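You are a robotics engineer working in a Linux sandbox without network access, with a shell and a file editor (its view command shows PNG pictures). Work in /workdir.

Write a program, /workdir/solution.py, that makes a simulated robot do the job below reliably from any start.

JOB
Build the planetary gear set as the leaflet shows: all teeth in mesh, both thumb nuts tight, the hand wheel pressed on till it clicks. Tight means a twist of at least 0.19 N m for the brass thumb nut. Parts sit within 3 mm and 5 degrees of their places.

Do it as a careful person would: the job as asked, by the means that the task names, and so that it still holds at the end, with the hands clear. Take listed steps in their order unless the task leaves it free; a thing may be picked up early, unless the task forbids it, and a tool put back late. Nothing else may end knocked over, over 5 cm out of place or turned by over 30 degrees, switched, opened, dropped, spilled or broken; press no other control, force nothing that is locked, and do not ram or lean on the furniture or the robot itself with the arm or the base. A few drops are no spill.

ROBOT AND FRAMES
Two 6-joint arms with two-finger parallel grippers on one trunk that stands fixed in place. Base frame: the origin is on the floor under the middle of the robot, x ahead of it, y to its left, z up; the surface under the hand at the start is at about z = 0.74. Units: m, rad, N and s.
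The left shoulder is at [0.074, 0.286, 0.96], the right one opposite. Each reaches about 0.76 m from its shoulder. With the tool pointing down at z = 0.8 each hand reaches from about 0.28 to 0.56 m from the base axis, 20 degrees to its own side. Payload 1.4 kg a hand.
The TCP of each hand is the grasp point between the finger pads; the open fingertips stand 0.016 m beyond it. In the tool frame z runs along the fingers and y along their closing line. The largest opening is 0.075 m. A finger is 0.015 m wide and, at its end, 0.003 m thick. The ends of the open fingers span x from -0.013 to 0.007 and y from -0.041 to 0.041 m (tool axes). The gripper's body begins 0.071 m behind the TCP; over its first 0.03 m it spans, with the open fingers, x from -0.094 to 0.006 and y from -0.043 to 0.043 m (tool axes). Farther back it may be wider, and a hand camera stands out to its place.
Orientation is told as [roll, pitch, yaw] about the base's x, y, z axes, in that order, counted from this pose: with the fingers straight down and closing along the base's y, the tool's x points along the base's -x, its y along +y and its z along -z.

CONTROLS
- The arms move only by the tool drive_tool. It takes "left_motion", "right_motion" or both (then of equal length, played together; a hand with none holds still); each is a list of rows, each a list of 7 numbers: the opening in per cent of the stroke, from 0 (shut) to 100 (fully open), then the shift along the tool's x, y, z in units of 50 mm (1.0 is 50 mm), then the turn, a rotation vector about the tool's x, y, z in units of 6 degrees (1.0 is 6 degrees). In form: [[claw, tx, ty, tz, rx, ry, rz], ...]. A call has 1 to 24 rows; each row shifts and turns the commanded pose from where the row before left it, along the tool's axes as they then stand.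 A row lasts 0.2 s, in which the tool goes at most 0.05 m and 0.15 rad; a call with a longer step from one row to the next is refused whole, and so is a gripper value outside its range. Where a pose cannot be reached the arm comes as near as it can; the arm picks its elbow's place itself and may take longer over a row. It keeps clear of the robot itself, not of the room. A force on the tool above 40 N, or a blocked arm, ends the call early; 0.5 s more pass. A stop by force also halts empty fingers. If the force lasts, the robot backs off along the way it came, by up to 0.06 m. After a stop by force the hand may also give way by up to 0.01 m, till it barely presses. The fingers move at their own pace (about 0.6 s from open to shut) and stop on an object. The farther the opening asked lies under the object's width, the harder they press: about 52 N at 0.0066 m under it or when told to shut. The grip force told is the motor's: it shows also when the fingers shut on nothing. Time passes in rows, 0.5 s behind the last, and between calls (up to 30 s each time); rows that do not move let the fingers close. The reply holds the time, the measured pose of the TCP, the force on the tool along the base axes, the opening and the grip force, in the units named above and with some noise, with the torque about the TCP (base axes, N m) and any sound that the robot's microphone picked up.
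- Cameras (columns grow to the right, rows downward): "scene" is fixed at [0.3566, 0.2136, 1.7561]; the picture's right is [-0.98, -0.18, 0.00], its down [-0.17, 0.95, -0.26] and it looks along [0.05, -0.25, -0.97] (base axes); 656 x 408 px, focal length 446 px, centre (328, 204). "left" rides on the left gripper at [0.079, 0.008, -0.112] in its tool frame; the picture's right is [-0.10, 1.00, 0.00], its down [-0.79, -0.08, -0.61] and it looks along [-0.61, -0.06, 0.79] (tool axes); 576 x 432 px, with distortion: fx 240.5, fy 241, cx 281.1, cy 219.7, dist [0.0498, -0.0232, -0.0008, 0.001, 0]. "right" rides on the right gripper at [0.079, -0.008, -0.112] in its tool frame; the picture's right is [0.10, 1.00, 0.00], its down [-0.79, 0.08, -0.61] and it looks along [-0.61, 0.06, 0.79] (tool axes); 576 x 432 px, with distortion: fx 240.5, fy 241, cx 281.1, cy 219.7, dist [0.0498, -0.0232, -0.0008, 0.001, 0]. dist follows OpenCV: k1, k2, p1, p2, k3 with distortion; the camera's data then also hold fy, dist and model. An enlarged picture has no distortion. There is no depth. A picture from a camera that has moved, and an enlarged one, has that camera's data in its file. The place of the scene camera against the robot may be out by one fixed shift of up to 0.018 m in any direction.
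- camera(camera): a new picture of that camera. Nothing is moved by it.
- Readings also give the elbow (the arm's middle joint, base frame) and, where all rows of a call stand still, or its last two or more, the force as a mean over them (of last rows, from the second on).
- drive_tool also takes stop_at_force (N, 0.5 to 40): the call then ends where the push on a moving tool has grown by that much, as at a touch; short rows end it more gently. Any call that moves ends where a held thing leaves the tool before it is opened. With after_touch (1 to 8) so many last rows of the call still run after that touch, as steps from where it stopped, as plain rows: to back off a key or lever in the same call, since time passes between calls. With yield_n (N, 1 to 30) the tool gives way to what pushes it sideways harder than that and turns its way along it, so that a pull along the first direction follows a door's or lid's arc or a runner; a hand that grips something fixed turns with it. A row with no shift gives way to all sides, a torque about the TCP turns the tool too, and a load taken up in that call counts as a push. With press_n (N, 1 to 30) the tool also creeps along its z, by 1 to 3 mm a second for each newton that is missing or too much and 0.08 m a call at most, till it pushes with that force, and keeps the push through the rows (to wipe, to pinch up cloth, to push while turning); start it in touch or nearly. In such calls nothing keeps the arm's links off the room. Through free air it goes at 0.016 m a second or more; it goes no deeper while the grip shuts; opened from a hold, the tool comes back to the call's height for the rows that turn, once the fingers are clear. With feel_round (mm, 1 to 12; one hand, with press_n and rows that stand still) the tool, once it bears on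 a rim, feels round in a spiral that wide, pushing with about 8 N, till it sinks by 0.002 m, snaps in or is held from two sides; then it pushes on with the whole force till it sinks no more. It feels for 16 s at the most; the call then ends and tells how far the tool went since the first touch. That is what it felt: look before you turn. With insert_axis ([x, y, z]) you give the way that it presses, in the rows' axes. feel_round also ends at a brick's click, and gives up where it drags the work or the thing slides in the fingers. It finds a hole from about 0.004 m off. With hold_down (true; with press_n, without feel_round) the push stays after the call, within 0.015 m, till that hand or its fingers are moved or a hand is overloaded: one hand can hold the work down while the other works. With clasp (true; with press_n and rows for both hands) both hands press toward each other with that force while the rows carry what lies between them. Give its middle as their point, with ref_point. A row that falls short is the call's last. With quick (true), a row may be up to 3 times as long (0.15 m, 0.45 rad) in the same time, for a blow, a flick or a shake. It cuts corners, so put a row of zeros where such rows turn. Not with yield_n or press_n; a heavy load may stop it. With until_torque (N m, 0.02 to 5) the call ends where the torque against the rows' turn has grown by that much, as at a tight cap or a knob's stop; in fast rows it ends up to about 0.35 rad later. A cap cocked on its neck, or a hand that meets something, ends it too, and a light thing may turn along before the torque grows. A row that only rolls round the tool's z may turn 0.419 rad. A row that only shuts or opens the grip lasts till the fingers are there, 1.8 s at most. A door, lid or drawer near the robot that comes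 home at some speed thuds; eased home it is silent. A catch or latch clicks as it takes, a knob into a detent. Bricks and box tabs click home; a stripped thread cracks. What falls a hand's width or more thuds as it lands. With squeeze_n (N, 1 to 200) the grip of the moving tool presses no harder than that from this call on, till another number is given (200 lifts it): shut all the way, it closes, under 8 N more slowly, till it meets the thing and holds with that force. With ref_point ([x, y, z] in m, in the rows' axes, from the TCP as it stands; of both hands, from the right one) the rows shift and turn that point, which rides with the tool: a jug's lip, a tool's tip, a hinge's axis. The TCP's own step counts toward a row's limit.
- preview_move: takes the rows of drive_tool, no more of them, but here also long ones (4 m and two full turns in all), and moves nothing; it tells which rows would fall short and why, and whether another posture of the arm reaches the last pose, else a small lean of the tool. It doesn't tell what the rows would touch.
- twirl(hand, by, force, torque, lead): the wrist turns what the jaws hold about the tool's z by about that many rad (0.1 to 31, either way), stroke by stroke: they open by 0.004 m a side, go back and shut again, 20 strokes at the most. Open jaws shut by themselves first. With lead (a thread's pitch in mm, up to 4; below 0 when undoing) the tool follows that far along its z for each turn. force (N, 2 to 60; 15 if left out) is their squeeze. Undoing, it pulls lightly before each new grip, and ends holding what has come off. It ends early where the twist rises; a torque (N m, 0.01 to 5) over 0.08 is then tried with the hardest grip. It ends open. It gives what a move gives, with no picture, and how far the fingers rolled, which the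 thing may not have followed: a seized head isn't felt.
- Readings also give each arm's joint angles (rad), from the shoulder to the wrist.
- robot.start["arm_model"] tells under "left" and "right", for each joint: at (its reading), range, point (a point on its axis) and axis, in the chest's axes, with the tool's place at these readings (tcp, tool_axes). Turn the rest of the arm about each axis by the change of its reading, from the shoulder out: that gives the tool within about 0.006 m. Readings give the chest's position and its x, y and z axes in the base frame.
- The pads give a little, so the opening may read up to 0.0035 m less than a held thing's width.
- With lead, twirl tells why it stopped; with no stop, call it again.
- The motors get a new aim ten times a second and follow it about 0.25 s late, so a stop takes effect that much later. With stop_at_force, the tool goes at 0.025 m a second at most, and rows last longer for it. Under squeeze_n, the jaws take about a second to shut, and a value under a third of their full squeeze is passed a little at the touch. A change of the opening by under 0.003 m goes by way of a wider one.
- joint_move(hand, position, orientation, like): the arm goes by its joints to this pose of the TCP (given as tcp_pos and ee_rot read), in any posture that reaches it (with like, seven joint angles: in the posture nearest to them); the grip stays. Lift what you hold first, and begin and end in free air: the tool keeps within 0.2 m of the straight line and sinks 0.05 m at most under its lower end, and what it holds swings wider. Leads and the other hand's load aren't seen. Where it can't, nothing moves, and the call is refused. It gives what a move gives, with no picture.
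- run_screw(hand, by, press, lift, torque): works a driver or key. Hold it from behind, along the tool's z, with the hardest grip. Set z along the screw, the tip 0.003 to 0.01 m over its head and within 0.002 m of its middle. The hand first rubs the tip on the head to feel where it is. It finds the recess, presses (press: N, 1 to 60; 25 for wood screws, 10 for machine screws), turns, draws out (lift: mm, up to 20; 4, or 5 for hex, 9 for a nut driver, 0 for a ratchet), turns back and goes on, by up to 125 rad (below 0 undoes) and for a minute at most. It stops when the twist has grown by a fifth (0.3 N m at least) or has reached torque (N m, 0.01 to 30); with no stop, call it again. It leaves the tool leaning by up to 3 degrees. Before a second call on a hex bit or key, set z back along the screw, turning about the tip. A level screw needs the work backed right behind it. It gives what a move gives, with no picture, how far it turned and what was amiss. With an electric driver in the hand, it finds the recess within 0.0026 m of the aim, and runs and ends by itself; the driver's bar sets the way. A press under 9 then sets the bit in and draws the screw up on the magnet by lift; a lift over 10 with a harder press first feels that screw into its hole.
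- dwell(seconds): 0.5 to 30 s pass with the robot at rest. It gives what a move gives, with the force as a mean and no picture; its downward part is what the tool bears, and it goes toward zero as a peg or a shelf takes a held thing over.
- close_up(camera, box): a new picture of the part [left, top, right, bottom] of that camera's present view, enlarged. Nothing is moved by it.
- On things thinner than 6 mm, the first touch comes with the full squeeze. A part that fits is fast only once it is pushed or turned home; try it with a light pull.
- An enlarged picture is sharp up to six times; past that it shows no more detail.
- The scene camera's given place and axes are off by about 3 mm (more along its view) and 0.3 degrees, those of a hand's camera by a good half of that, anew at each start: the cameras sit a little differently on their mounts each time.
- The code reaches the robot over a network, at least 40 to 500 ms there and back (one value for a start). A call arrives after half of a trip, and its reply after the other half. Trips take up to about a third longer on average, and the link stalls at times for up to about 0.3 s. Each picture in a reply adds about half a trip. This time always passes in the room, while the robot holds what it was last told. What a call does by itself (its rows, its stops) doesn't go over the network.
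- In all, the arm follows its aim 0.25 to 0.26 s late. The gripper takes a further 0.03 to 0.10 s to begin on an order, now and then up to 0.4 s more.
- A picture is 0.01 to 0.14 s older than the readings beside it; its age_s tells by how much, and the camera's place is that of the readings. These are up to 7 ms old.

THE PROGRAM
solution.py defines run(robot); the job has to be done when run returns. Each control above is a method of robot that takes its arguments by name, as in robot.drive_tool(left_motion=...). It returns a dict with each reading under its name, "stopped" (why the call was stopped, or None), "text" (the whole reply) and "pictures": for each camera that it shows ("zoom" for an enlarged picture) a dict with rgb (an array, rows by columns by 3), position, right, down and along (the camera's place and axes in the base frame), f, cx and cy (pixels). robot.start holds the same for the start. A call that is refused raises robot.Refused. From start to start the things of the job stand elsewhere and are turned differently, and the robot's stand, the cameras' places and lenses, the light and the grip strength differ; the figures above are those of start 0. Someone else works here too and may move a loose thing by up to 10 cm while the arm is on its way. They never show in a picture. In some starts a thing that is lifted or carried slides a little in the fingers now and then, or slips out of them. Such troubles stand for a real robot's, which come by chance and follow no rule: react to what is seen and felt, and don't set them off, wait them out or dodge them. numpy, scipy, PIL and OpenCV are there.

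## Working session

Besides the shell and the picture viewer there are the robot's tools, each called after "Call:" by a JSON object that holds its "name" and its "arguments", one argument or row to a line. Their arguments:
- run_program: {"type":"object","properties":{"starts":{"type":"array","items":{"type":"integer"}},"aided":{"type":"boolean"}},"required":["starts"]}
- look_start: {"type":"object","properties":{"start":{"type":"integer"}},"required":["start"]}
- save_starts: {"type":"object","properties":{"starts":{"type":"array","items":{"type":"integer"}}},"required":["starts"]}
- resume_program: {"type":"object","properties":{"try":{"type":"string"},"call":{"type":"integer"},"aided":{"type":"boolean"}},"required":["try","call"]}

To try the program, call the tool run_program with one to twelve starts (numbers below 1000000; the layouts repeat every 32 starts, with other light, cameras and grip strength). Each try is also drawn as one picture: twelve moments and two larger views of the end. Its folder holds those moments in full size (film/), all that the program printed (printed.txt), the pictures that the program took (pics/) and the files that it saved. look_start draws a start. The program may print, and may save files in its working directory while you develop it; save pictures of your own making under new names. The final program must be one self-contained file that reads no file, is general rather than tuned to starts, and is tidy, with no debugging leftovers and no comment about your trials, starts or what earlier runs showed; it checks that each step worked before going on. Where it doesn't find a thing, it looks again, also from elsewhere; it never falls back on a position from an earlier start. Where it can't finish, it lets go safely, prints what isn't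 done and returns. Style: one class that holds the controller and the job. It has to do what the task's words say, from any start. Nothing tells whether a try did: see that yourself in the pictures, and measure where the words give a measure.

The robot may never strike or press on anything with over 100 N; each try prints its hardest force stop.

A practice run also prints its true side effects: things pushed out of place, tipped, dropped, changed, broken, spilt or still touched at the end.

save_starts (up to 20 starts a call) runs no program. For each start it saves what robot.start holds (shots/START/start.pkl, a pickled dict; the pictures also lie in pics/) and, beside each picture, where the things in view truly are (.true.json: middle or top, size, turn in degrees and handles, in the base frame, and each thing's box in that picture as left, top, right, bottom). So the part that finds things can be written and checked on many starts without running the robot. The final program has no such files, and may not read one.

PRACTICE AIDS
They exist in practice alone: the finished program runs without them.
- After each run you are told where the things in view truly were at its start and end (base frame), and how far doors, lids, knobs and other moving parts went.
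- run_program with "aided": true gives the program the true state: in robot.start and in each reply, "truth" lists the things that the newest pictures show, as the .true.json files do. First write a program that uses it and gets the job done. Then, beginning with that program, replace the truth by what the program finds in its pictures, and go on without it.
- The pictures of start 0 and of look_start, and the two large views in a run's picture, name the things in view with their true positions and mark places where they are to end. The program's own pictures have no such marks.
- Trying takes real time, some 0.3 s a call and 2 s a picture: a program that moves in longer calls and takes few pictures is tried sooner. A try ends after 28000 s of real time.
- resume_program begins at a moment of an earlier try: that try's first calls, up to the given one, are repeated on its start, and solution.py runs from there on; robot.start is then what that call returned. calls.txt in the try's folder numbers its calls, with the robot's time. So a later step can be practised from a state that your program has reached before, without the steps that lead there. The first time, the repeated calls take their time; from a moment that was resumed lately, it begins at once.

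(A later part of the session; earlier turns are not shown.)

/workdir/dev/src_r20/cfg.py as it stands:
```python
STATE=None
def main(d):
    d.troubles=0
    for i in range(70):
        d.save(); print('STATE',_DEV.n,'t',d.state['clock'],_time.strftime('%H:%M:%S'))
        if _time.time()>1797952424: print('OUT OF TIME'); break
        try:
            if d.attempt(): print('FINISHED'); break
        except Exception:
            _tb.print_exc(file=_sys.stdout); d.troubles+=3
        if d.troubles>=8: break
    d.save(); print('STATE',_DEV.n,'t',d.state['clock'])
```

```bash
cd /workdir; sed -n 420,900p src/c_job.py
```

```text
                if not any(p.kind is k and gap(p.pose, seat) < 0.01 for p in self.fitted)]

    def seat_holds(self, k, without=None):
        obstacles = self.obstacles(self.things(without))
        return self.holds(k, [self.plate.pose @ seat for seat in self.open_seats(k)], obstacles, 30)

    def free_spot(self, part, sources, keep_out=(), onward=None):
        """Holds at a free place that the part can be carried to, and from there to the onward holds."""
        k = part.kind
        others = self.things(part)
        obstacles = self.obstacles(others)
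        space = np.minimum(distances(footprints(others + list(keep_out))), self.room + 0.005)
        outline = corners(k.solids[:1], np.eye(4))
        outline = np.vstack([outline, outline / 2, outline * 0])
        spots = []
        for x, y, a in itertools.product(np.arange(0.2, 0.62, 0.02), np.arange(-0.54, 0.55, 0.02),
                                         [0] if k.outline.round else np.arange(0, 180, 22.5) * DEG):
            T = spin(a, [x, y, TABLE])
            clearance = lookup(space, apply(T, outline)).min()
            if clearance > 0.018:
                far = min(radius(arm, T) for arm in self.arms)
                spots.append((gap(T, self.plate.pose) + 0.3 * gap(T, part.pose) + 3 * max(0, far - 0.44)
                              - 3 * min(clearance, 0.045), T))
        options = []
        for rank, T in sorted(spots, key=lambda s: s[0]):
            if any(gap(T, o[2]) < 0.03 for o in options if k.outline.round):
                continue
            there = self.holds(k, [T], obstacles, keys=sources)
            first = self.pair(k, sources, there)
            second = first if onward is None else first and self.pair(k, self.holds(k, [T], obstacles, keys=onward), onward)
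            if first:
                options.append((20 * rank + first.cost + (second.cost if second else 100), there, T))
            if sum(o[0] < 100 for o in options) >= 5 or len(options) > 80:
                break
        if not options:
            raise RuntimeError(f"there is no free place that the {k.name} can be taken to")
        return min(options, key=lambda o: o[0])[1]

    # ------------------------------------------------------------ handling parts

    def pick(self, part, targets):
        """Grips and lifts a part in a way that suits one of the targets. Returns the plan."""
        k, plan = part.kind, None
        for _ in range(4):
            old, plan = plan, self.pair(k, self.sources(part, targets), targets)
            if plan is None:
                raise RuntimeError(f"the {k.name} cannot be gripped as it lies")
            arm, T = plan.arm, plan.source @ plan.grasp
            if old and old.arm is arm and gap(T, self.where(arm)) < 0.012 and turn_between(T, self.where(arm)) < 0.5:
                break
            arm.opening = STROKE
            self.travel(arm, self.aloft(arm, T))
            try:
                self.see_part(arm, part, 0.025)
            except RuntimeError:
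                self.doubted.append(part)
                raise
        part.pose = plan.source
        arm.opening = plan.width + 0.012
        self.drive(arm, [self.aloft(arm, T)], rest=2)
        self.drive(arm, [raised(T, 0.012)], pace=0.02, rest=1)
        self.see_part(arm, part, 0.006)
        self.settle(arm, part.pose @ plan.grasp)
        self.set_jaws(arm, 0)
        if abs(self.width(arm) - plan.width) > 4 * MM:
            raise RuntimeError(f"the fingers did not close on the {k.name}")
        arm.load = Record(kind=k, pose=inv(self.where(arm)) @ part.pose, width=self.width(arm), key=plan.key)
        self.loose = [p for p in self.loose if p is not part]
        self.drive(arm, [raised(self.where(arm), 0.02)], pace=0.007, rest=1)
        self.see_load(arm)
        return plan

    def lower(self, arm, T, depth, wiggle=True):
        """Lowers the tool gently to T. From depth above it on, the load is in touch. Returns the height left."""
        lead = self.lead(arm)
        height = self.where(arm)[2, 3] - T[2, 3]
        aim, wiggles = min(height, depth + 3 * MM), 0
        while aim > -4 * MM:
            aim = max(aim - 8 * MM, -4 * MM)
            self.drive(arm, [raised(T, aim)], lead, pace=0.002)
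            while (height := self.where(arm)[2, 3] - T[2, 3]) > max(aim + 3.5 * MM, 1.2 * MM):
                if wiggles == 3 or not wiggle:
                    return height
                wiggles += 1
                circle = [pose([*polar((1.5 + wiggles) * MM, a)[0], aim - 2 * MM]) @ T
                          for a in np.arange(12) * math.pi / 6]
                self.drive(arm, circle + [raised(T, aim - 2 * MM)], lead)
        return height

    def release(self, arm):
        self.relax(arm)
        self.set_jaws(arm, arm.load.width + 0.011)
        arm.load = None
        self.drive(arm, [self.aloft(arm, self.where(arm), TRANSIT - 0.008)], pace=0.012, rest=2)

    def put_down(self, arm, place):
        """Sets the load down on the table."""
        self.travel(arm, self.aloft(arm, place @ inv(arm.load.pose)))
        self.see_load(arm)
        T = place @ inv(arm.load.pose)
        self.drive(arm, [raised(T, 0.008)], pace=0.02)
        self.lower(arm, raised(T, -2 * MM), 0.008, wiggle=False)
        self.loose.append(Record(kind=arm.load.kind, pose=place))
        self.release(arm)

    def set_aside(self, part, keep_out=(), onward=None):
        plan = self.pick(part, self.free_spot(part, self.sources(part), keep_out, onward))
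        self.put_down(plan.arm, plan.target)

    def unload(self, arm):
        """Puts down what a failed step has left in the hand."""
        part, = self.held(arm)
        spots = self.free_spot(part, {arm.load.key: (0, part.pose)}, onward=self.seat_holds(part.kind))
        self.put_down(arm, spots[arm.load.key][1])

    def align(self, arm, seat):
        """Brings the load just above its seat. Returns the tool's pose for the seated part."""
        k = arm.load.kind
        self.travel(arm, self.aloft(arm, self.plate.pose @ seat @ inv(arm.load.pose)))
        for look in range(4):
            self.see_load(arm)
            T = self.see_plate(arm).pose @ seat @ inv(arm.load.pose)
            above = raised(T, k.entry + 3 * MM)
            here = self.where(arm)
            if look and gap(here, T) < 0.8 * MM and turn_between(here, T) < DEG:
                break
            if here[2, 3] > above[2, 3] + 6 * MM:
                self.drive(arm, [raised(T, here[2, 3] - T[2, 3]), raised(above, 4 * MM)], pace=0.015)
            self.settle(arm, above)
        return T

    def insert(self, arm, seat):
        """Puts the load on its seat, and leaves it gripped."""
        k = arm.load.kind
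        for _ in range(3):
            T = self.align(arm, seat)
            if self.lower(arm, raised(T, k.proud), k.entry - k.proud) < 1.5 * MM:
                return
            self.drive(arm, [raised(T, k.entry + 0.01)], pace=0.006)
        raise RuntimeError(f"the {k.name} does not go on")

    def fit_part(self, k):
        """Takes one part of a kind to its place, or nearer to it."""
        if not any(p.kind is k for p in self.loose):
            self.look_from_above()
        parts = sorted((p for p in self.loose if p.kind is k), key=lambda p: -p.score)
        if not parts:
            raise RuntimeError(f"no {k.name} is to be found")
        targets = self.seat_holds(k)
        if not targets:
            raise RuntimeError(f"the place of the {k.name} is out of reach")
        plans = [(plan.cost, i) for i, p in enumerate(parts) if (plan := self.pair(k, self.sources(p, targets), targets))]
        if not plans:
            movable = [p for p in parts if self.sources(p)]
            if k is BRIDGE and not movable:
                self.hook_bridge(parts[0])
            else:
                self.set_aside((movable or parts)[0], onward=targets)
            return
        plate = self.plate.pose
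        plan = self.pick(parts[min(plans)[1]], targets)
        seat = inv(plate) @ plan.target
        clicks = self.clicks
        self.insert(plan.arm, seat)
        if k is WHEEL:
            self.press_home(plan.arm, clicks)
        self.release(plan.arm)
        self.fitted.append(Record(kind=k, pose=raised(seat, k.proud * (k is NUT)), seat=seat, home=k is not NUT))
        self.check_fitted(plan.arm)

    def check_fitted(self, arm):
        """Looks that the newest part sits in its place, and notes how the gears stand."""
        plate = self.see_plate(arm)
        parts = self.on_plate(plate)
        view = self.hand_view(arm, np.vstack([corners(p.kind.solids, p.pose) for p in parts]), 0.004)
        for part, known in zip(parts, self.fitted):
            others = [p for p in parts if p is not part]
            seen = fit(view, part.kind, part.pose, (0.5, 0.5, 1, 0.5, 0.5, 3), others)
            D = inv(part.pose) @ seen.pose
            print("   check", part.kind.name, round(seen.share, 2), seen.count, (D[:3, 3] / MM).round(1), (rotvec(D) / DEG).round(1))
            if seen.share > 0.6 and seen.count > 60 and part.kind in (SUN, PLANET):
                known.pose = known.pose @ spin(heading(D))

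    # ------------------------------------------------------------ fastening

    def arc(self, arm, nut):
        """The tool's poses for one clockwise stroke round a nut."""
        circle = [self.plate.pose @ nut.pose @ spin(a) @ grasp(NUT.handles[0][0], 0) for a in np.arange(46) * math.tau / 46]
        return sorted((T for T in circle if reaches(arm, T)), key=lambda T: -joints_for(arm, T)[5])[:24]

    def torque(self, arm):
        """The clockwise twist that the hand keeps up."""
        return np.mean([self.call("dwell", seconds=0.5)[arm.name + "_moment"][2] for _ in range(3)])

    def stroke(self, arm, nut, steps):
        """Turns the gripped nut clockwise, slowly once it draws up. Returns whether it is tight."""
        axis, start = pose((self.plate.pose @ nut.pose)[:3, 3]), self.where(arm)

        def turned(angle):
            return axis @ spin(-angle, [0, 0, -PITCH * angle / math.tau]) @ inv(axis) @ start

        end, tight = steps * 0.135, False
        reply = self.drive(arm, [turned(a) for a in np.linspace(0, end, steps + 1)], push=3, until_torque=0.1)
        angle = wrap(heading(start) - heading(self.where(arm)) - end / 2) + end / 2
        if reply["stopped"] or reply[arm.name + "_moment"][2] > 0.1:
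            while angle < end and not tight:
                twist_read = self.state[arm.name + "_moment"][2]
                angle = min(end, angle + (0.12 if twist_read < TIGHT / 2 else 0.05))
                reply = self.drive(arm, [turned(angle)], push=3 + 15 * max(twist_read, 0))
                tight = reply[arm.name + "_moment"][2] > TIGHT - 0.03 and self.torque(arm) > TIGHT
                print("    creep", round(angle, 2), reply[arm.name + "_moment"], reply[arm.name + "_contact_force"])
        nut.pose[2, 3] = max(nut.seat[2, 3], nut.pose[2, 3] - PITCH * angle / math.tau)
        return tight

    def tighten(self, nut):
        """Runs a nut down its post, stroke by stroke, till it is tight."""
        arm = min(self.arms, key=lambda arm: radius(arm, self.plate.pose @ nut.pose))
        width = NUT.handles[0][1]
        arm.opening = width + 0.01
        self.travel(arm, self.aloft(arm, self.arc(arm, nut)[0]))
        self.see_plate(arm)
        self.drive(arm, [raised(self.arc(arm, nut)[0], 0.012)], pace=0.01, rest=1)
        for _ in range(18):
            self.see_plate(arm)
            arc = self.arc(arm, nut)
            self.settle(arm, arc[0])
            self.set_jaws(arm, 0)
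            if abs(self.width(arm) - width) > 4 * MM:
                raise RuntimeError("the fingers did not close on the thumb nut")
            tight = self.stroke(arm, nut, len(arc) - 1)
            self.relax(arm)
            self.set_jaws(arm, width + 0.01)
            if tight:
                nut.home, nut.pose = True, nut.seat
                self.drive(arm, [self.aloft(arm, self.where(arm))], pace=0.012, rest=2)
                self.check_fitted(arm)
                return
            self.drive(arm, arc[::-1], rest=1)
        raise RuntimeError("the thumb nut does not tighten")

    def press_home(self, arm, clicks):
        """Presses the gripped hand wheel down till one more click has been heard."""
        for push in (5, 10, 15, 20, 25):
            self.drive(arm, [self.where(arm)], push=push, pace=0.004, rest=1)
            if self.clicks > clicks and push >= 10:
                return
        raise RuntimeError("the hand wheel does not click")

    # ------------------------------------------------------------ bringing things within reach

    def strain(self, T):
        """How far beyond the arms' easy reach a plate at T lies."""
        posts = np.array([[radius(arm, T @ seat) for arm in self.arms] for seat in NUT.seats])
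        middle = np.array([radius(arm, T) for arm in self.arms])
        return (8 * np.maximum(posts.min(1) - 0.45, 0).sum() + 1.5 * np.maximum(middle - 0.45, 0).sum()
                + np.maximum(posts - 0.53, 0).sum())

    def sweep(self, goal):
        """The plate at steps along its straight way to the goal."""
        T = self.plate.pose
        return [Record(kind=PLATE, pose=pose(p, T[:3, :3])) for p in np.linspace(T[:3, 3], goal[:3, 3], 7)]

    def in_the_way(self, goal, margin):
        ways = np.array([inv(step.pose) for step in self.sweep(goal)[1:]])
        found = []
        for part in self.loose:
            P = corners(part.kind.solids[:1], part.pose)[::2]
            P = np.einsum("nij,kj->nki", ways[:, :3, :3], P) + ways[:, None, :3, 3]
            if inside(PLATE.solids[0], P * [1, 1, 0], margin).any():
                found.append(part)
        return found

    def work_place(self):
        """The best place for the plate: in easy reach, well on the table, and with little in the way."""
        T = self.plate.pose
        best = self.strain(T) - 0.03, T
        for x, y in itertools.product(np.arange(0.3, 0.52, 0.01), np.arange(-0.2, 0.2, 0.01)):
            goal = pose([x, y, TABLE], T[:3, :3])
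            cost = self.strain(goal) + 0.3 * gap(goal, T)
            if cost < best[0] and lookup(self.room, corners(PLATE.solids[:1], goal)).min() > 0.012:
                cost += 0.04 * len(self.in_the_way(goal, 0.02))
                best = min(best, (cost, goal), key=lambda b: b[0])
        return best[1]

    def bring_plate(self):
        """One step toward having the plate within easy reach. Returns whether it is there."""
        goal = self.work_place()
        distance = gap(goal, self.plate.pose)
        if distance < 0.018:
            return True
        blockers = self.in_the_way(goal, 0.012)
        if blockers:
            self.set_aside(min(blockers, key=lambda p: p.kind.radius), self.sweep(goal))
        else:
            self.drag(self.plate, PLATE, (goal - self.plate.pose)[:3, 3] * min(1, 0.11 / distance))
        return False

    def hook_bridge(self, bridge):
        """Draws a bridge that cannot be gripped to the nearest place where it can."""
        others = self.things(bridge)
        obstacles = self.obstacles(others)
        space = np.minimum(distances(footprints(others)), self.room)
        outline = corners(BRIDGE.solids, bridge.pose)
        hooks = self.holds(HOOK, [bridge.pose], obstacles, turned=False)
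        options = []
        for length, angle in itertools.product(np.arange(0.03, 0.22, 0.02), np.arange(0, 360, 15) * DEG):
            shift = np.r_[polar(length, angle)[0], 0]
            clearances = [lookup(space, outline + shift * t).min() for t in np.linspace(0, 1, 12)]
            if min(clearances) >= min(clearances[0], 0.005) and clearances[-1] > 0.012:
                goal = pose(shift) @ bridge.pose
                grips = self.holds(BRIDGE, [goal], obstacles)
                if grips and self.holds(HOOK, [goal], obstacles, keys=hooks, turned=False):
                    options.append((30 * length + min(cost for cost, _ in grips.values()), shift))
        if not options:
            raise RuntimeError("the bridge cannot be drawn within reach")
        self.drag(bridge, HOOK, min(options, key=lambda o: o[0])[1])

    def drag(self, thing, k, shift):
        """Slides the plate by one of its pins, or the bridge by its hole."""
        def look():
            return self.see_plate(arm) if k is PLATE else self.see_part(arm, thing, 0.025)

        for _ in range(2):
            ends = [thing, Record(kind=k, pose=pose(shift) @ thing.pose)]
            plan = self.pair(k, *(self.holds(k, [p.pose], self.obstacles(self.things(thing) + [p] * (k is PLATE)),
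                                             turned=False) for p in ends))
            if plan is None:
                raise RuntimeError(f"the {k.name} cannot be got hold of")
            arm = plan.arm
            arm.opening = STROKE
            self.travel(arm, self.aloft(arm, thing.pose @ plan.grasp))
            look()
            T = thing.pose @ plan.grasp
            if gap(T, self.where(arm)) < 0.015:
                break
        opening = arm.opening = plan.width + 0.012 * (k is PLATE)
        self.drive(arm, [self.aloft(arm, T)], rest=2)
        self.drive(arm, [raised(T, 0.012)], pace=0.02, rest=1)
        look()
        T = thing.pose @ plan.grasp
        self.settle(arm, T)
        self.set_jaws(arm, 0)
        if abs(self.width(arm) - plan.width) > 3 * MM:
            raise RuntimeError(f"the fingers did not get hold of the {k.name}")
        start = self.where(arm)
        self.drive(arm, [pose(shift * t) @ T for t in np.linspace(0, 1, 6)], pace=0.008)
        self.drive(arm, [pose(shift) @ T], np.clip(self.lead(arm) * [1, 1, 0], -0.015, 0.015), pace=0.008)
        self.relax(arm)
        thing.pose = pose((self.where(arm) - start)[:3, 3] * [1, 1, 0]) @ thing.pose
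        self.set_jaws(arm, opening)
        self.drive(arm, [self.aloft(arm, self.where(arm))], pace=0.015, rest=2)
        look()

    # ------------------------------------------------------------ the whole

    def step(self):
        """Does the next thing that is to be done. Returns whether the gear set is finished."""
        if not all(arm.errors.any() for arm in self.arms):
            self.calibrate()
            return False
        self.survey()
        slack = [p for p in self.fitted if not p.home]
        wanted = [k for k in LEAFLET_ORDER if self.open_seats(k)]
        laden = [arm for arm in self.arms if arm.load]
        if laden:
            self.unload(laden[0])
        elif slack:
            self.tighten(slack[0])
        elif not wanted:
            return True
        elif self.fitted or self.bring_plate():
            self.fit_part(wanted[0])
        return False

    def recover(self):
        """Gets the hands clear of the work after a step has failed."""
        for arm in self.arms:
            if not arm.parked:
                self.relax(arm)
                if arm.load is None:
                    self.set_jaws(arm, min(STROKE, self.width(arm) + 0.01))
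                self.drive(arm, [self.aloft(arm, self.where(arm))], pace=0.01)

    def attempt(self):
        try:
            return self.step()
        except (RuntimeError, self.robot.Refused) as trouble:
            print("TROUBLE:", trouble)
            self.troubles += 1
            self.recover()
            return False

    def build(self):
        for _ in range(90):
            if self.attempt():
                print("The gear set is built.")
                return
            if self.troubles > 24:
                break
        print("Not done.")


def run(robot):
    GearSetBuilder(robot).build()
```

```bash
cd /workdir; cat src/b_vision.py; cat src/d_dev.py; cat src/cfg.py; ls dev runs | head -120
```

```text
# ---------------------------------------------------------------- pictures

MAT_COLOUR = np.log([146, 176, 193]).astype(np.float32)


def pixel(view, P):
    """Where points of the base frame lie in a view."""
    X = apply(inv(view.pose), P)
    return X[..., :2] / np.maximum(X[..., 2:], 1e-3) * view.f + view.centre


def sample(image, uv, border=cv2.BORDER_REPLICATE):
    uv = np.clip(uv, -1e4, 1e4).astype(np.float32)
    return cv2.remap(image, uv[..., 0], uv[..., 1], cv2.INTER_LINEAR, borderMode=border)


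def make_view(picture, T, cast):
    """A picture taken from the pose T, freed of its camera's colour cast."""
    rgb = picture["rgb"].astype(np.float32)
    return Record(pose=T, f=picture["f"], centre=np.array([picture["cx"], picture["cy"]]) - 0.5,
                  size=np.array(rgb.shape[1::-1]), clear=np.ones(rgb.shape[:2], np.float32), masks={},
                  tone=cv2.GaussianBlur(np.sqrt(rgb + 8) * 14, (0, 0), 0.7),
                  log=np.log(cv2.GaussianBlur(rgb, (0, 0), 0.7) + 6) - cast)


def colour_cast(view):
    """How the mat, which is the commonest light blue on the table, differs from its usual colour."""
    x, y = np.meshgrid(np.arange(0.32, 0.64, 0.003), np.arange(-0.3, 0.45, 0.003))
    uv = pixel(view, np.dstack([x, y, np.full_like(x, TABLE)]))
    colours = sample(view.log, uv)[sample(view.clear, uv, cv2.BORDER_CONSTANT) > 0.5]
    r, g, b = colours.T
    colours = colours[(b - r > 0.03) & (b - r < 0.65) & (b - g < 0.3) & (b - g > -0.05)]
    if len(colours) < 200:
        raise RuntimeError("the mat is not in view")
    return np.median(colours[colours[:, 1] >= np.median(colours[:, 1])], axis=0) - MAT_COLOUR


def colour_mask(view, colour):
    """From -1 to 1: how surely each pixel has this colour; 0 where the fingers hide it."""
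    if colour not in view.masks:
        r, g, b = cv2.split(view.log)
        light = g - MAT_COLOUR[1]
        warm = np.minimum(np.maximum(r, g - 0.15) - b - 0.22, 0.25 - (g - r))
        terms = {"green": lambda: (g - r - 0.35, 2 * (g - b - 0.04)),
                 "blue": lambda: (b - r - 0.62, 2 * (b - g - 0.26)),
                 "warm": lambda: (warm,),
                 "yellow": lambda: (warm, 0.68 - (r - g)),
                 "brass": lambda: (np.maximum(warm, np.minimum(0.15 - (b - r), 2 * (light - 0.1))), 0.68 - (r - g)),
                 "red": lambda: (warm, r - g - 0.55),
                 "dark": lambda: (2 * (0.3 - np.abs(b - r)), 0.25 - (g - r), -0.85 - light),
                 "solid": lambda: (-0.15 * colour_mask(view, "mat"),),
                 "mat": lambda: (2 * (b - r - 0.165), 2 * (g - r - 0.07), 0.66 - (b - r), b - g + 0.06, light + 1.5)}
        view.masks[colour] = np.clip(np.minimum.reduce(terms[colour]()) / 0.15, -1, 1) * view.clear
    return view.masks[colour]


def silhouette(view, solids, T, shrink):
    """The solids' shadow in a view that is shrunk by a whole factor."""
    image = np.zeros(view.size[::-1] // shrink, np.uint8)
    for s in solids:
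        ends = pixel(view, apply(T, [[*s.at, s.z0], [*s.at, s.z1]]))
        for z in np.linspace(s.z0, s.z1, 2 + min(30, int(np.linalg.norm(ends[1] - ends[0]) / shrink / 1.5))):
            uv = [np.clip(pixel(view, apply(T, o)), -1e4, 1e4) for o in loops(s, z)]
            cv2.fillPoly(image, [np.int32(((o + 0.5) / shrink - 0.5) * 16) for o in uv], 1, shift=4)
    return image


def search(view, k, poses, reach, sigma):
    """The pose, moved across the view by up to reach, whose shadow best matches the part's colour.

    Its distance is the likeliest one for a place whose errors are sigma.
    """
    eye, place = view.pose[:3, 3], poses[0][:3, 3]
    scale = view.f / np.linalg.norm(place - eye)
    shrink = max(1, int(0.45 * MM * scale))
    w, h = view.size // shrink
    mask = cv2.resize(colour_mask(view, k.colour)[:h * shrink, :w * shrink], (w, h), interpolation=cv2.INTER_AREA)
    pad, rim = int(reach * scale / shrink) + 1, 2 * int(0.08 * k.radius * scale / shrink) + 3
    mask = cv2.copyMakeBorder(mask, pad, pad, pad, pad, cv2.BORDER_CONSTANT, value=0)
    best = -math.inf, poses[0], np.zeros(2)
    for T in poses:
        shadow = silhouette(view, k.solids, T, shrink)
        wider = cv2.dilate(shadow, np.ones((rim, rim), np.uint8))
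        x, y, w, h = cv2.boundingRect(wider)
        if w:
            template = (np.float32(2) * shadow - wider)[y:y + h, x:x + w]
            scores = cv2.matchTemplate(mask[y:y + h + 2 * pad, x:x + w + 2 * pad], template, cv2.TM_CCORR)
            _, score, _, peak = cv2.minMaxLoc(scores)
            if score > best[0]:
                best = score, T, (np.array(peak) - pad) * shrink
    _, T, shift = best
    ray = view.pose[:3, :3] @ np.r_[(pixel(view, place) + shift - view.centre) / view.f, 1]
    weighted = ray / np.square(sigma[:3])
    return pose(eye + ray * (weighted @ (place - eye)) / (weighted @ ray), T[:3, :3])


def measure(view, solids, T, reach, mask=None, others=()):
    """Finds the solids' edges in a view, within reach of where the pose T puts them.

    With a mask, only the outer outline is sought, as the border of that mask.
    others are the things that may hide the edges.
    """
    eye = apply(inv(T), view.pose[:3, 3])
    P, tangent, weight = contour(solids, eye)
    uv = pixel(view, apply(T, P))
    keep = (uv > 3).all(1) & (uv < view.size - 4).all(1) & (sample(view.clear, uv[None])[0] > 0.99)
    keep &= ~blocked(solids, P, eye)
    for other in others:
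        into = inv(other.pose) @ T
        keep &= ~blocked(other.kind.solids, apply(into, P), apply(into, eye), 0.5 * MM)
    normal = np.cross(tangent, eye - P)
    normal /= np.linalg.norm(normal, axis=1)[:, None] + 1e-12
    if mask is not None:
        left, right = (blocked(solids, eye + 2 * (P + side * 0.4 * MM * normal - eye), eye, 0) for side in (1, -1))
        keep &= left != right
        normal[left] *= -1
    if not keep.any():
        return None
    P, uv, normal, weight = P[keep], uv[keep], normal[keep], weight[keep]
    along = pixel(view, apply(T, P + 1e-4 * tangent[keep])) - uv
    across = along[:, ::-1] * [-1, 1] / (np.linalg.norm(along, axis=1)[:, None] + 1e-12)
    outward = ((pixel(view, apply(T, P + 1e-4 * normal)) - uv) * across).sum(1)
    across *= np.sign(outward)[:, None]
    scale = np.abs(outward) / 1e-4 + 1e-9
    span = max(2.0, reach * np.median(scale))
    s = np.arange(-round(2 * span) - 3, round(2 * span) + 4) / 2
    lines = uv[:, None] + s[:, None] * across[:, None]
    if mask is None:
        profile = sum(sample(view.tone, lines + k * across[:, None, ::-1] * [1, -1]) for k in (-1, 0, 1)) / 3
        slope = (np.linalg.norm(profile[:, 2:] - profile[:, :-2], axis=2) - 1.2) / 6
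    else:
        profile = sample(mask, lines)
        slope = (profile[:, :-2] - profile[:, 2:]) * (np.abs(profile[:, :-2] + profile[:, 2:]) < 1.6) * 3
    s, rows = s[2:-2], np.arange(len(P))
    before, here, after = slope[:, :-2], slope[:, 1:-1], slope[:, 2:]
    peaks = np.sqrt(np.maximum(here, 0)) * (here >= before) * (here > after) * np.exp(-(s / span) ** 2)
    k = peaks.argmax(1)
    a, b, c = before[rows, k], here[rows, k], after[rows, k]
    offset = s[k] + np.clip((a - c) / np.minimum(a - 2 * b + c, -1e-6), -1, 1) / 4
    return Record(P=P, uv=uv, normal=normal, miss=offset / scale, scale=scale, weight=weight,
                  found=np.clip(b, 0, 1) * (peaks[rows, k] > 0))


def fit(view, k, guess, sigma, others=(), start=None, coarse=(3, 2, 1), fine=(0.7, 0.5, 0.4)):
    """The pose of a part that best matches the view and a guess whose errors are sigma (mm, degrees).

    The outline of its colour is matched within the coarse reaches, then all its edges within the
    fine ones (mm). The result tells what share of the edges was found in place, and how many.
    """
    stiffness = np.diag(1 / (np.array(sigma) * np.repeat([MM, DEG], 3)) ** 2)
    T = guess if start is None else start
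    for reach, mask in [(r, colour_mask(view, k.colour)) for r in coarse] + [(r, None) for r in fine]:
        m = measure(view, k.solids, T, reach * MM, mask, others)
        if m is None:
            good, weight = np.zeros(1), np.ones(1)
            continue
        J = np.c_[m.normal, np.cross(m.P, m.normal)]
        noise = np.hypot(0.1 * MM, 0.35 / m.scale)
        back = inv(T) @ guess
        back = np.r_[back[:3, 3], rotvec(back)]
        x = np.zeros(6)
        for _ in range(5):
            error = (m.miss - J @ x) / np.maximum(0.6 * reach * MM, 2 * noise)
            w = m.weight * m.found / (1 + error ** 2) ** 2 / noise ** 2 / 8
            x = np.linalg.solve(J.T @ (J * w[:, None]) + stiffness, J.T @ (w * m.miss) + stiffness @ back)
        T = T @ twist(x)
        good, weight = (np.abs(m.miss - J @ x) < 2.2 * noise) & (m.found > 0.1), m.weight
    return Record(kind=k, pose=T, share=float(good @ weight / weight.sum()), count=int(good.sum()))


def find(view, thing, sigma, reach, others=()):
    """Fits a thing that may lie as far as reach from its pose, and be turned a little."""
    k, start = thing.kind, thing.pose
    angles = np.arange(-4, 4) * min(k.period / 8, 3.75 * DEG) if k.period else [0]
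    for span in (reach, 4 * MM):
        start = search(view, k, [pose(start[:3, 3], thing.pose[:3, :3]) @ spin(a) for a in angles], span, sigma)
    guess = pose(thing.pose[:3, 3], start[:3, :3])
    ways = [(guess, start, (3, 2, 1), ())] if k.radius < 0.05 else \
        [(guess, start, (8, 5, 3, 2, 1), wide) for wide in ((), (4, 3, 2, 1.2))]
    ways += [(thing.pose, thing.pose, (), wide) for wide in ((1.2,), (3, 2, 1.2))]
    return max((fit(view, k, guess, sigma, others, start, coarse, wide + (0.7, 0.5, 0.4))
                for guess, start, coarse, wide in ways), key=lambda seen: seen.share * math.sqrt(seen.count))


# ---------------------------------------------------------------- maps of the table

CELL = 1.5 * MM
MAP_ORIGIN = np.array([0.05, -0.66])
MAP_SHAPE = 880, 540
MAP_POINTS = np.dstack(np.meshgrid(*(np.arange(n) for n in MAP_SHAPE[::-1]))) * CELL + MAP_ORIGIN
STAND = np.where((MAP_POINTS[..., 0] < 0.168) & (np.abs(MAP_POINTS[..., 1]) < 0.44), 0.885, 0)  # bears the arms


def cell(P):
    return (np.asarray(P)[..., :2] - MAP_ORIGIN) / CELL


def lookup(image, P):
    column, row = np.moveaxis(np.clip(np.rint(cell(P)).astype(int), 0, np.array(MAP_SHAPE[::-1]) - 1), -1, 0)
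    return image[row, column]


def disc(r):
    n = 2 * round(r / CELL) + 1
    return cv2.getStructuringElement(cv2.MORPH_ELLIPSE, (n, n))


def draw(image, polygons, value=1):
    cv2.fillPoly(image, [np.int32(cell(P) * 16) for P in polygons], value, shift=4)
    return image


def footprints(things):
    """The map of what the things cover."""
    image = np.zeros(MAP_SHAPE, np.uint8)
    for t in things:
        draw(image, [apply(t.pose, loops(t.kind.solids[0], 0)[0])])
    return image


def heights(things):
    """The map of how high the things stand."""
    image = np.full(MAP_SHAPE, TABLE - 0.01, np.float32)
    tops = [[apply(t.pose, o) for o in loops(s, s.z1)] for t in things for s in t.kind.solids]
    for top in sorted(tops, key=lambda top: top[0][:, 2].max()):
        draw(image, top, float(top[0][:, 2].max()))
    return image


def distances(covered):
    """The map of the distance to what is covered."""
    return cv2.distanceTransform(np.uint8(covered == 0), cv2.DIST_L2, 5) * CELL


def overhead(views, colour, z):
    """The map of where the views show a colour, taking it to lie at the height z."""
    total = 0
    for view in views:
        lens = np.array([[view.f, 0, view.centre[0]], [0, view.f, view.centre[1]], [0, 0, 1]])
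        plane = np.array([[CELL, 0, MAP_ORIGIN[0]], [0, CELL, MAP_ORIGIN[1]], [0, 0, z], [0, 0, 1]])
        total = total + cv2.warpPerspective(colour_mask(view, colour), lens @ inv(view.pose)[:3] @ plane,
                                            MAP_SHAPE[::-1], flags=cv2.INTER_LINEAR | cv2.WARP_INVERSE_MAP)
    return np.uint8(total > 0)


def spot(views, k, ground):
    """Where patches of this kind's colour and shape lie amid the ground, with a score for each."""
    mask = overhead(views, k.colour, TABLE + (k.outline.z0 + k.outline.z1) / 2)
    if k.colour == "dark":
        _, labels, boxes, _ = cv2.connectedComponentsWithStats(mask)
        mask *= (boxes[:, 2:4].max(1) * CELL < 0.08)[labels]
    shrink = 1 if k.outline.round else 4
    mask, ground = (cv2.resize(np.float32(m), None, fx=1 / shrink, fy=1 / shrink, interpolation=cv2.INTER_AREA)
                    for m in (mask, ground))
    step = CELL * shrink
    half = int((k.radius + 0.016) / step)
    best, angles = np.zeros_like(mask), np.zeros_like(mask)
    for angle in [0.0] if k.outline.round else np.arange(0, math.pi, 3 * DEG):
        outline = [np.int32((apply(spin(angle), o)[:, :2] / step + half) * 16) for o in loops(k.outline, 0)]
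        shape = cv2.fillPoly(np.zeros((2 * half + 1,) * 2, np.float32), outline, 1, shift=4)
        rim = cv2.dilate(shape, disc(0.012 / shrink)) - cv2.dilate(shape, disc(0.003 / shrink))
        score = cv2.filter2D(mask, -1, shape / shape.sum() - rim / rim.sum())
        score *= np.clip(cv2.filter2D(ground, -1, rim / rim.sum()) / 0.45, 0, 1)
        angles[score > best] = angle
        best = np.maximum(best, score)
    found = []
    while len(found) < 8 and best.max() > 0.45:
        _, score, _, peak = cv2.minMaxLoc(best)
        near = cv2.circle(np.zeros(best.shape, np.uint8), peak, int(1.7 * k.radius / step), 1, -1) > 0
        middle = np.argwhere(near & (best > score - 0.03)).mean(0)[::-1]
        place = MAP_ORIGIN + ((middle + 0.5) * shrink - 0.5) * CELL
        found.append(Record(kind=k, score=score, pose=spin(angles[peak[::-1]], [*place, TABLE])))
        best[near] = 0
    return found



# ======================================================================== DEV
import json as _json, pickle as _pk, sys as _sys, os as _os, time as _time, traceback as _tb, glob as _glob
np.set_printoptions(precision=1, suppress=True, linewidth=200)
_KINDS = [PLATE] + LEAFLET_ORDER + [HOOK]
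class _P(_pk.Pickler):
    def persistent_id(s, o):
        for i, k in enumerate(_KINDS):
            if o is k or (isinstance(o, Record) and getattr(o, 'name', 0) == 'plate' and i == 0): return i
class _U(_pk.Unpickler):
    def persistent_load(s, i): return _KINDS[i]
def _mm(T): return f"({T[0,3]*1e3:.1f} {T[1,3]*1e3:.1f} {T[2,3]*1e3:.1f} yaw {heading(T)/DEG:.1f} lean {lean(T)/DEG:.1f})"
_DEV = Record(truth=None, n=0, views=[], times={})
_find, _fit, _make_view = find, fit, make_view
def make_view(picture, T, cast):
    v = _make_view(picture, T, cast); v.n = _DEV.n; v.cast = cast; v.pic = {k: x for k, x in picture.items() if k != 'rgb'}; return v
def _logview(tag, view, args):
    _os.makedirs('v', exist_ok=True)
    with open(f'v/{view.n:03d}_{len(_DEV.views)}.pkl', 'wb') as f:
        _P(f).dump(dict(tag=tag, n=view.n, pic=view.pic, pose=view.pose, cast=view.cast, clear=np.packbits(view.clear > 0.5), shape=view.clear.shape, args=args))
    _DEV.views.append(0)
def find(view, thing, sigma, reach, others=()):
    r = _find(view, thing, sigma, reach, others); angles = None
    _logview('find', view, (thing, sigma, reach, angles, others, r))
    D = inv(thing.pose) @ r.pose
    print(f"   [{view.n}] {thing.kind.name} {r.share:.2f}/{r.count} d {(r.pose-thing.pose)[:3,3]*1e3} r {rotvec(D)/DEG} at {_mm(r.pose)}{_true(r)}")
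    return r
def _true(r):
    try:
        c = apply(r.pose, [0, 0, r.kind.height / 2]); L = _DEV.truth if isinstance(_DEV.truth, list) else _DEV.truth['things']
        t = min((t for t in L if r.kind.name in t['name']), key=lambda t: np.linalg.norm(c - t['centre']))
        return f" TRUE {(t['centre'] - c) * 1e3} tilt {t['tilt']}"
    except Exception: return ''
class Dev(GearSetBuilder):
    def call(self, tool, **a):
        _DEV.n += 1
        t0, c0 = _time.time(), self.state.get('clock', 0)
        r = GearSetBuilder.call(self, tool, **a)
        e = _DEV.times.setdefault(tool, [0, 0, 0]); e[0] += 1; e[1] += _time.time() - t0; e[2] += self.state.get('clock', 0) - c0
        t = r.get('text', '')
        if r.get('truth') and r.get('pictures'):
            _DEV.truth = r['truth']
            with open('truth.txt', 'a') as f: print(_json.dumps([_DEV.n, r.get('clock'), r['truth']]), file=f)
        if r.get('stopped') or any(w in t.lower() for w in ('sound', 'hear', 'click', 'thud', 'crack', 'short')): print(f"   [{_DEV.n}] !! {r.get('stopped')} | {[l for l in t.splitlines() if not l.startswith(('left_', 'right_', 'clock', 'chest'))]}")
        return r
    def save(self):
        with open(f'state_{_DEV.n:04d}.pkl', 'wb') as f:
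            d = {k: v for k, v in self.__dict__.items() if k != 'robot' and not callable(v)}
            d['state'] = {k: v for k, v in d['state'].items() if k != 'pictures'}
            d['room'] = None if self.room is None else self.room.astype(np.float16)
            _P(f).dump(d)
    @classmethod
    def load(cls, robot, path):
        self = cls.__new__(cls); self.__dict__.update(_U(open(path, 'rb')).load()); self.robot = robot
        if self.room is not None: self.room = self.room.astype(np.float32)
        for a in self.arms: a.adrift = getattr(a, 'adrift', False)
        for k, v in GearSetBuilder(robot).__dict__.items() if 'scene' in robot.start.get('pictures', {}) and 'left' in robot.start['pictures'] else (): self.__dict__.setdefault(k, v)
        _DEV.n = int(path[-8:-4]); return self
def _trace(name, show=lambda s, r, *a, **k: ''):
    f = getattr(GearSetBuilder, name)
    def g(self, *a, **k):
        t0 = _time.process_time(); n0 = _DEV.n
        r = f(self, *a, **k)
        print(f"[{n0}-{_DEV.n}] {name} {show(self, r, *a, **k)} cpu {_time.process_time()-t0:.1f}", flush=True); return r
    setattr(Dev, name, g)
_trace('survey', lambda s, r: _mm(s.plate.pose) + ' ' + ' '.join(f"{p.kind.name[:2]}({p.pose[0,3]*1e3:.0f},{p.pose[1,3]*1e3:.0f}|{p.score:.2f})" for p in s.loose))
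_trace('calibrate_arm', lambda s, r, a: f"{a.name} base {a.errors[:3]*1e3} {a.errors[3:6]/DEG} q {a.errors[6:12]/DEG} sag {a.errors[12:15]/DEG} cam {a.errors[15:18]*1e3} {a.errors[18:]/DEG}")
_trace('pick', lambda s, r, p, t: f"{p.kind.name} {r.arm.name} tilt {180-lean(r.grasp)/DEG:.0f} cost {r.cost:.1f} w {s.width(r.arm)*1e3:.1f}")
_trace('settle', lambda s, r, a, T, **k: f"err {(s.where(a)-T)[:3,3]*1e3} {turn_between(s.where(a),T)/DEG:.1f} lead {s.lead(a)*1e3}")
_trace('lower', lambda s, r, a, T, *x, **k: f"left {r*1e3:.1f} err {(s.where(a)-T)[:3,3]*1e3} {turn_between(s.where(a),T)/DEG:.1f} lead {s.lead(a)*1e3} F {s.state[a.name+'_contact_force']}")
_trace('stroke', lambda s, r, a, n, k: f"{r} z {(s.where(a)-s.plate.pose@n.seat)[2,3]*1e3:.1f} est {(n.pose-n.seat)[2,3]*1e3:.1f} M {s.state[a.name+'_moment']} F {s.state[a.name+'_contact_force']}")
_trace('work_place', lambda s, r: _mm(r) + f" strain {s.strain(r):.2f}")
_trace('free_spot', lambda s, r, p, *a, **k: p.kind.name + ' ' + _mm(next(iter(r.values()))[1]))
_trace('drag', lambda s, r, t, k, d: f"{k.name} {d*1e3} {_mm(t.pose)}")
def run(robot):
    out, _sys.stdout = _sys.stdout, open('log.txt', 'w', buffering=1)
    cfg = {}
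    exec(open('/workdir/src/cfg.py').read(), globals(), cfg)
    d = Dev.load(robot, cfg['STATE']) if cfg.get('STATE') else Dev(robot)
    t0 = _time.time()
    try: cfg['main'](d)
    except Exception: _tb.print_exc(file=_sys.stdout); raise
    finally: _sys.stdout = out; print('fitted', len(d.fitted), 'troubles', d.troubles, 'MB', __import__('resource').getrusage(0).ru_maxrss // 1024, 'TIMES', {k: np.round(v).tolist() for k, v in _DEV.times.items()}, 'cpu', round(_time.process_time()), 'wall', round(_time.time() - t0), _time.strftime('%H:%M:%S', _time.gmtime(t0)))
STATE=None
def main(d):
    rnd=np.random.default_rng(1)
    def st(arm,T,tag):
        e=(d.where(arm)-T)[:3,3]; b=to_cylinder(arm,T)[0]; R=rot(z=-b)
        print(f'      {tag:6s} err(rad,tan,z) {R@e*1e3} turn {turn_between(d.where(arm),T)/DEG:.1f} lead {R@d.lead(arm)*1e3} F {R@d.state[arm.name+"_contact_force"]} t {d.state["clock"]}')
    def H(arm,T): return d.where(arm)[2,3]-T[2,3]
    def trial(arm,seat,method,off):
        k=arm.load.kind; D=k.entry
        d.travel(arm,raised(d.plate.pose@seat@inv(arm.load.pose),D+0.012)) if arm.adrift else d.drive(arm,[raised(d.plate.pose@seat@inv(arm.load.pose),D+0.011)],pace=0.006,rest=1)
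        d.see_load(arm); T0=d.see_plate(arm).pose@seat@inv(arm.load.pose)
        a=rnd.uniform(0,6.28); T=pose([*polar(off*MM,a)[0],0])@T0
        print(f'   TRIAL {k.name} {arm.name} tilt {arm.load.key[2]} elbow {joints_for(arm,T)[2]:.2f} {method} off {off} dir {(a-to_cylinder(arm,T)[0])/DEG%360:.0f}')
        st(arm,T0,'hover')
        d.drive(arm,[raised(T,D+0.006)],d.lead(arm)*[1,1,0]-[0,0,0.001],pace=0.003); st(arm,T0,'+6')
        for h in (3.5,1.5):
            d.drive(arm,[raised(T,D+h*MM)],d.lead(arm),pace=0.002); st(arm,T0,f'+{h}')
        lead=d.lead(arm)
        d.drive(arm,[raised(T,D-0.003)],lead,pace=0.002); st(arm,T0,'-3')
        if H(arm,T)>D-0.0015:
            d.drive(arm,[raised(T,D-0.001)],lead,pace=0.002,push=2.5); st(arm,T0,'push')
        t0=d.state['clock']; first=H(arm,T)<D-0.0025
        if not first:
            h=H(arm,T)
            if method=='feel':
                ax=[float(v) for v in d.reading(arm.name)[:3,:3].T@[0,0,-1]]
                r=d.drive(arm,[],rest=2,press_n=4,feel_round=4,insert_axis=ax); print('      TEXT',[l for l in r['text'].splitlines() if not l.startswith(('left_','right_','clock','chest'))])
                arm.command,arm.adrift=d.reading(arm.name),True
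                st(arm,T0,'felt')
            if method=='spiral':
                for R in (4,6.5):
                    d.drive(arm,[pose([*polar(R*MM*min(1,(i+1)/3,(20-i)/3),i*math.tau/8)[0],h])@T for i in range(21)],lead*[0,0,1],push=1.5); st(arm,T0,f'R{R}')
                    if H(arm,T)<D-0.0025: break
        ok=H(arm,T)<D-0.0025
        print(f'   RESULT {k.name} tilt {arm.load.key[2]} {method} off {off} first {first} ok {ok} dt {d.state["clock"]-t0:.0f}')
        d.drive(arm,[raised(d.where(arm),0.002)],pace=0.004); d.drive(arm,[raised(T0,D+0.02)],pace=0.006)
    def insert(arm,seat):
        d.travel(arm,d.aloft(arm,d.plate.pose@seat@inv(arm.load.pose))); d.see_load(arm); d.see_plate(arm)
        for method,off in [('spiral',0),('feel',0),('spiral',0),('spiral',1.2),('feel',1.2),('spiral',2),('feel',2),('spiral',2.5),('feel',2.5)]:
            trial(arm,seat,method,off)
        Dev.insert(d,arm,seat)
    d.insert=insert
    def seat_holds(k,without=None):
        t=Dev.seat_holds(d,k,without)
        return {key:v for key,v in t.items() if key[2]==30} or t if len(d.fitted)==2 else t
    d.seat_holds=seat_holds
    for i in range(30):
        d.save(); print('STATE',_DEV.n,'t',d.state['clock'],_time.strftime('%H:%M:%S'))
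        d.attempt()
        if len(d.fitted)==3 or d.troubles>=3: break
dev:
__pycache__
bench.py
cal0.py
cal0_left.pkl
cal0_right.pkl
ctx.sh
dbg.py
geo.py
go.sh
kin.py
lib.py
log.sh
mont.py
plan.py
show.py
slides.py
src_before_r20
src_r20
stand.py
sub.py
vis.py
vw.py

runs:
002_start0
003_start0
004_start0
005_start0
006_start0
007_start0
008_start0
009_start0
010_start0
011_start0
012_start0
013_start0
014_start0
015_start0
016_start0
017_start0
018_start0
019_start1
019_start3
019_start4
019_start5
020_start0
020_start1
020_start10
020_start11
020_start2
020_start3
020_start4
020_start5
020_start7
020_start9
021_start0
021_start3
021_start9
023_start0
023_start1
023_start11
023_start4
023_start7
```

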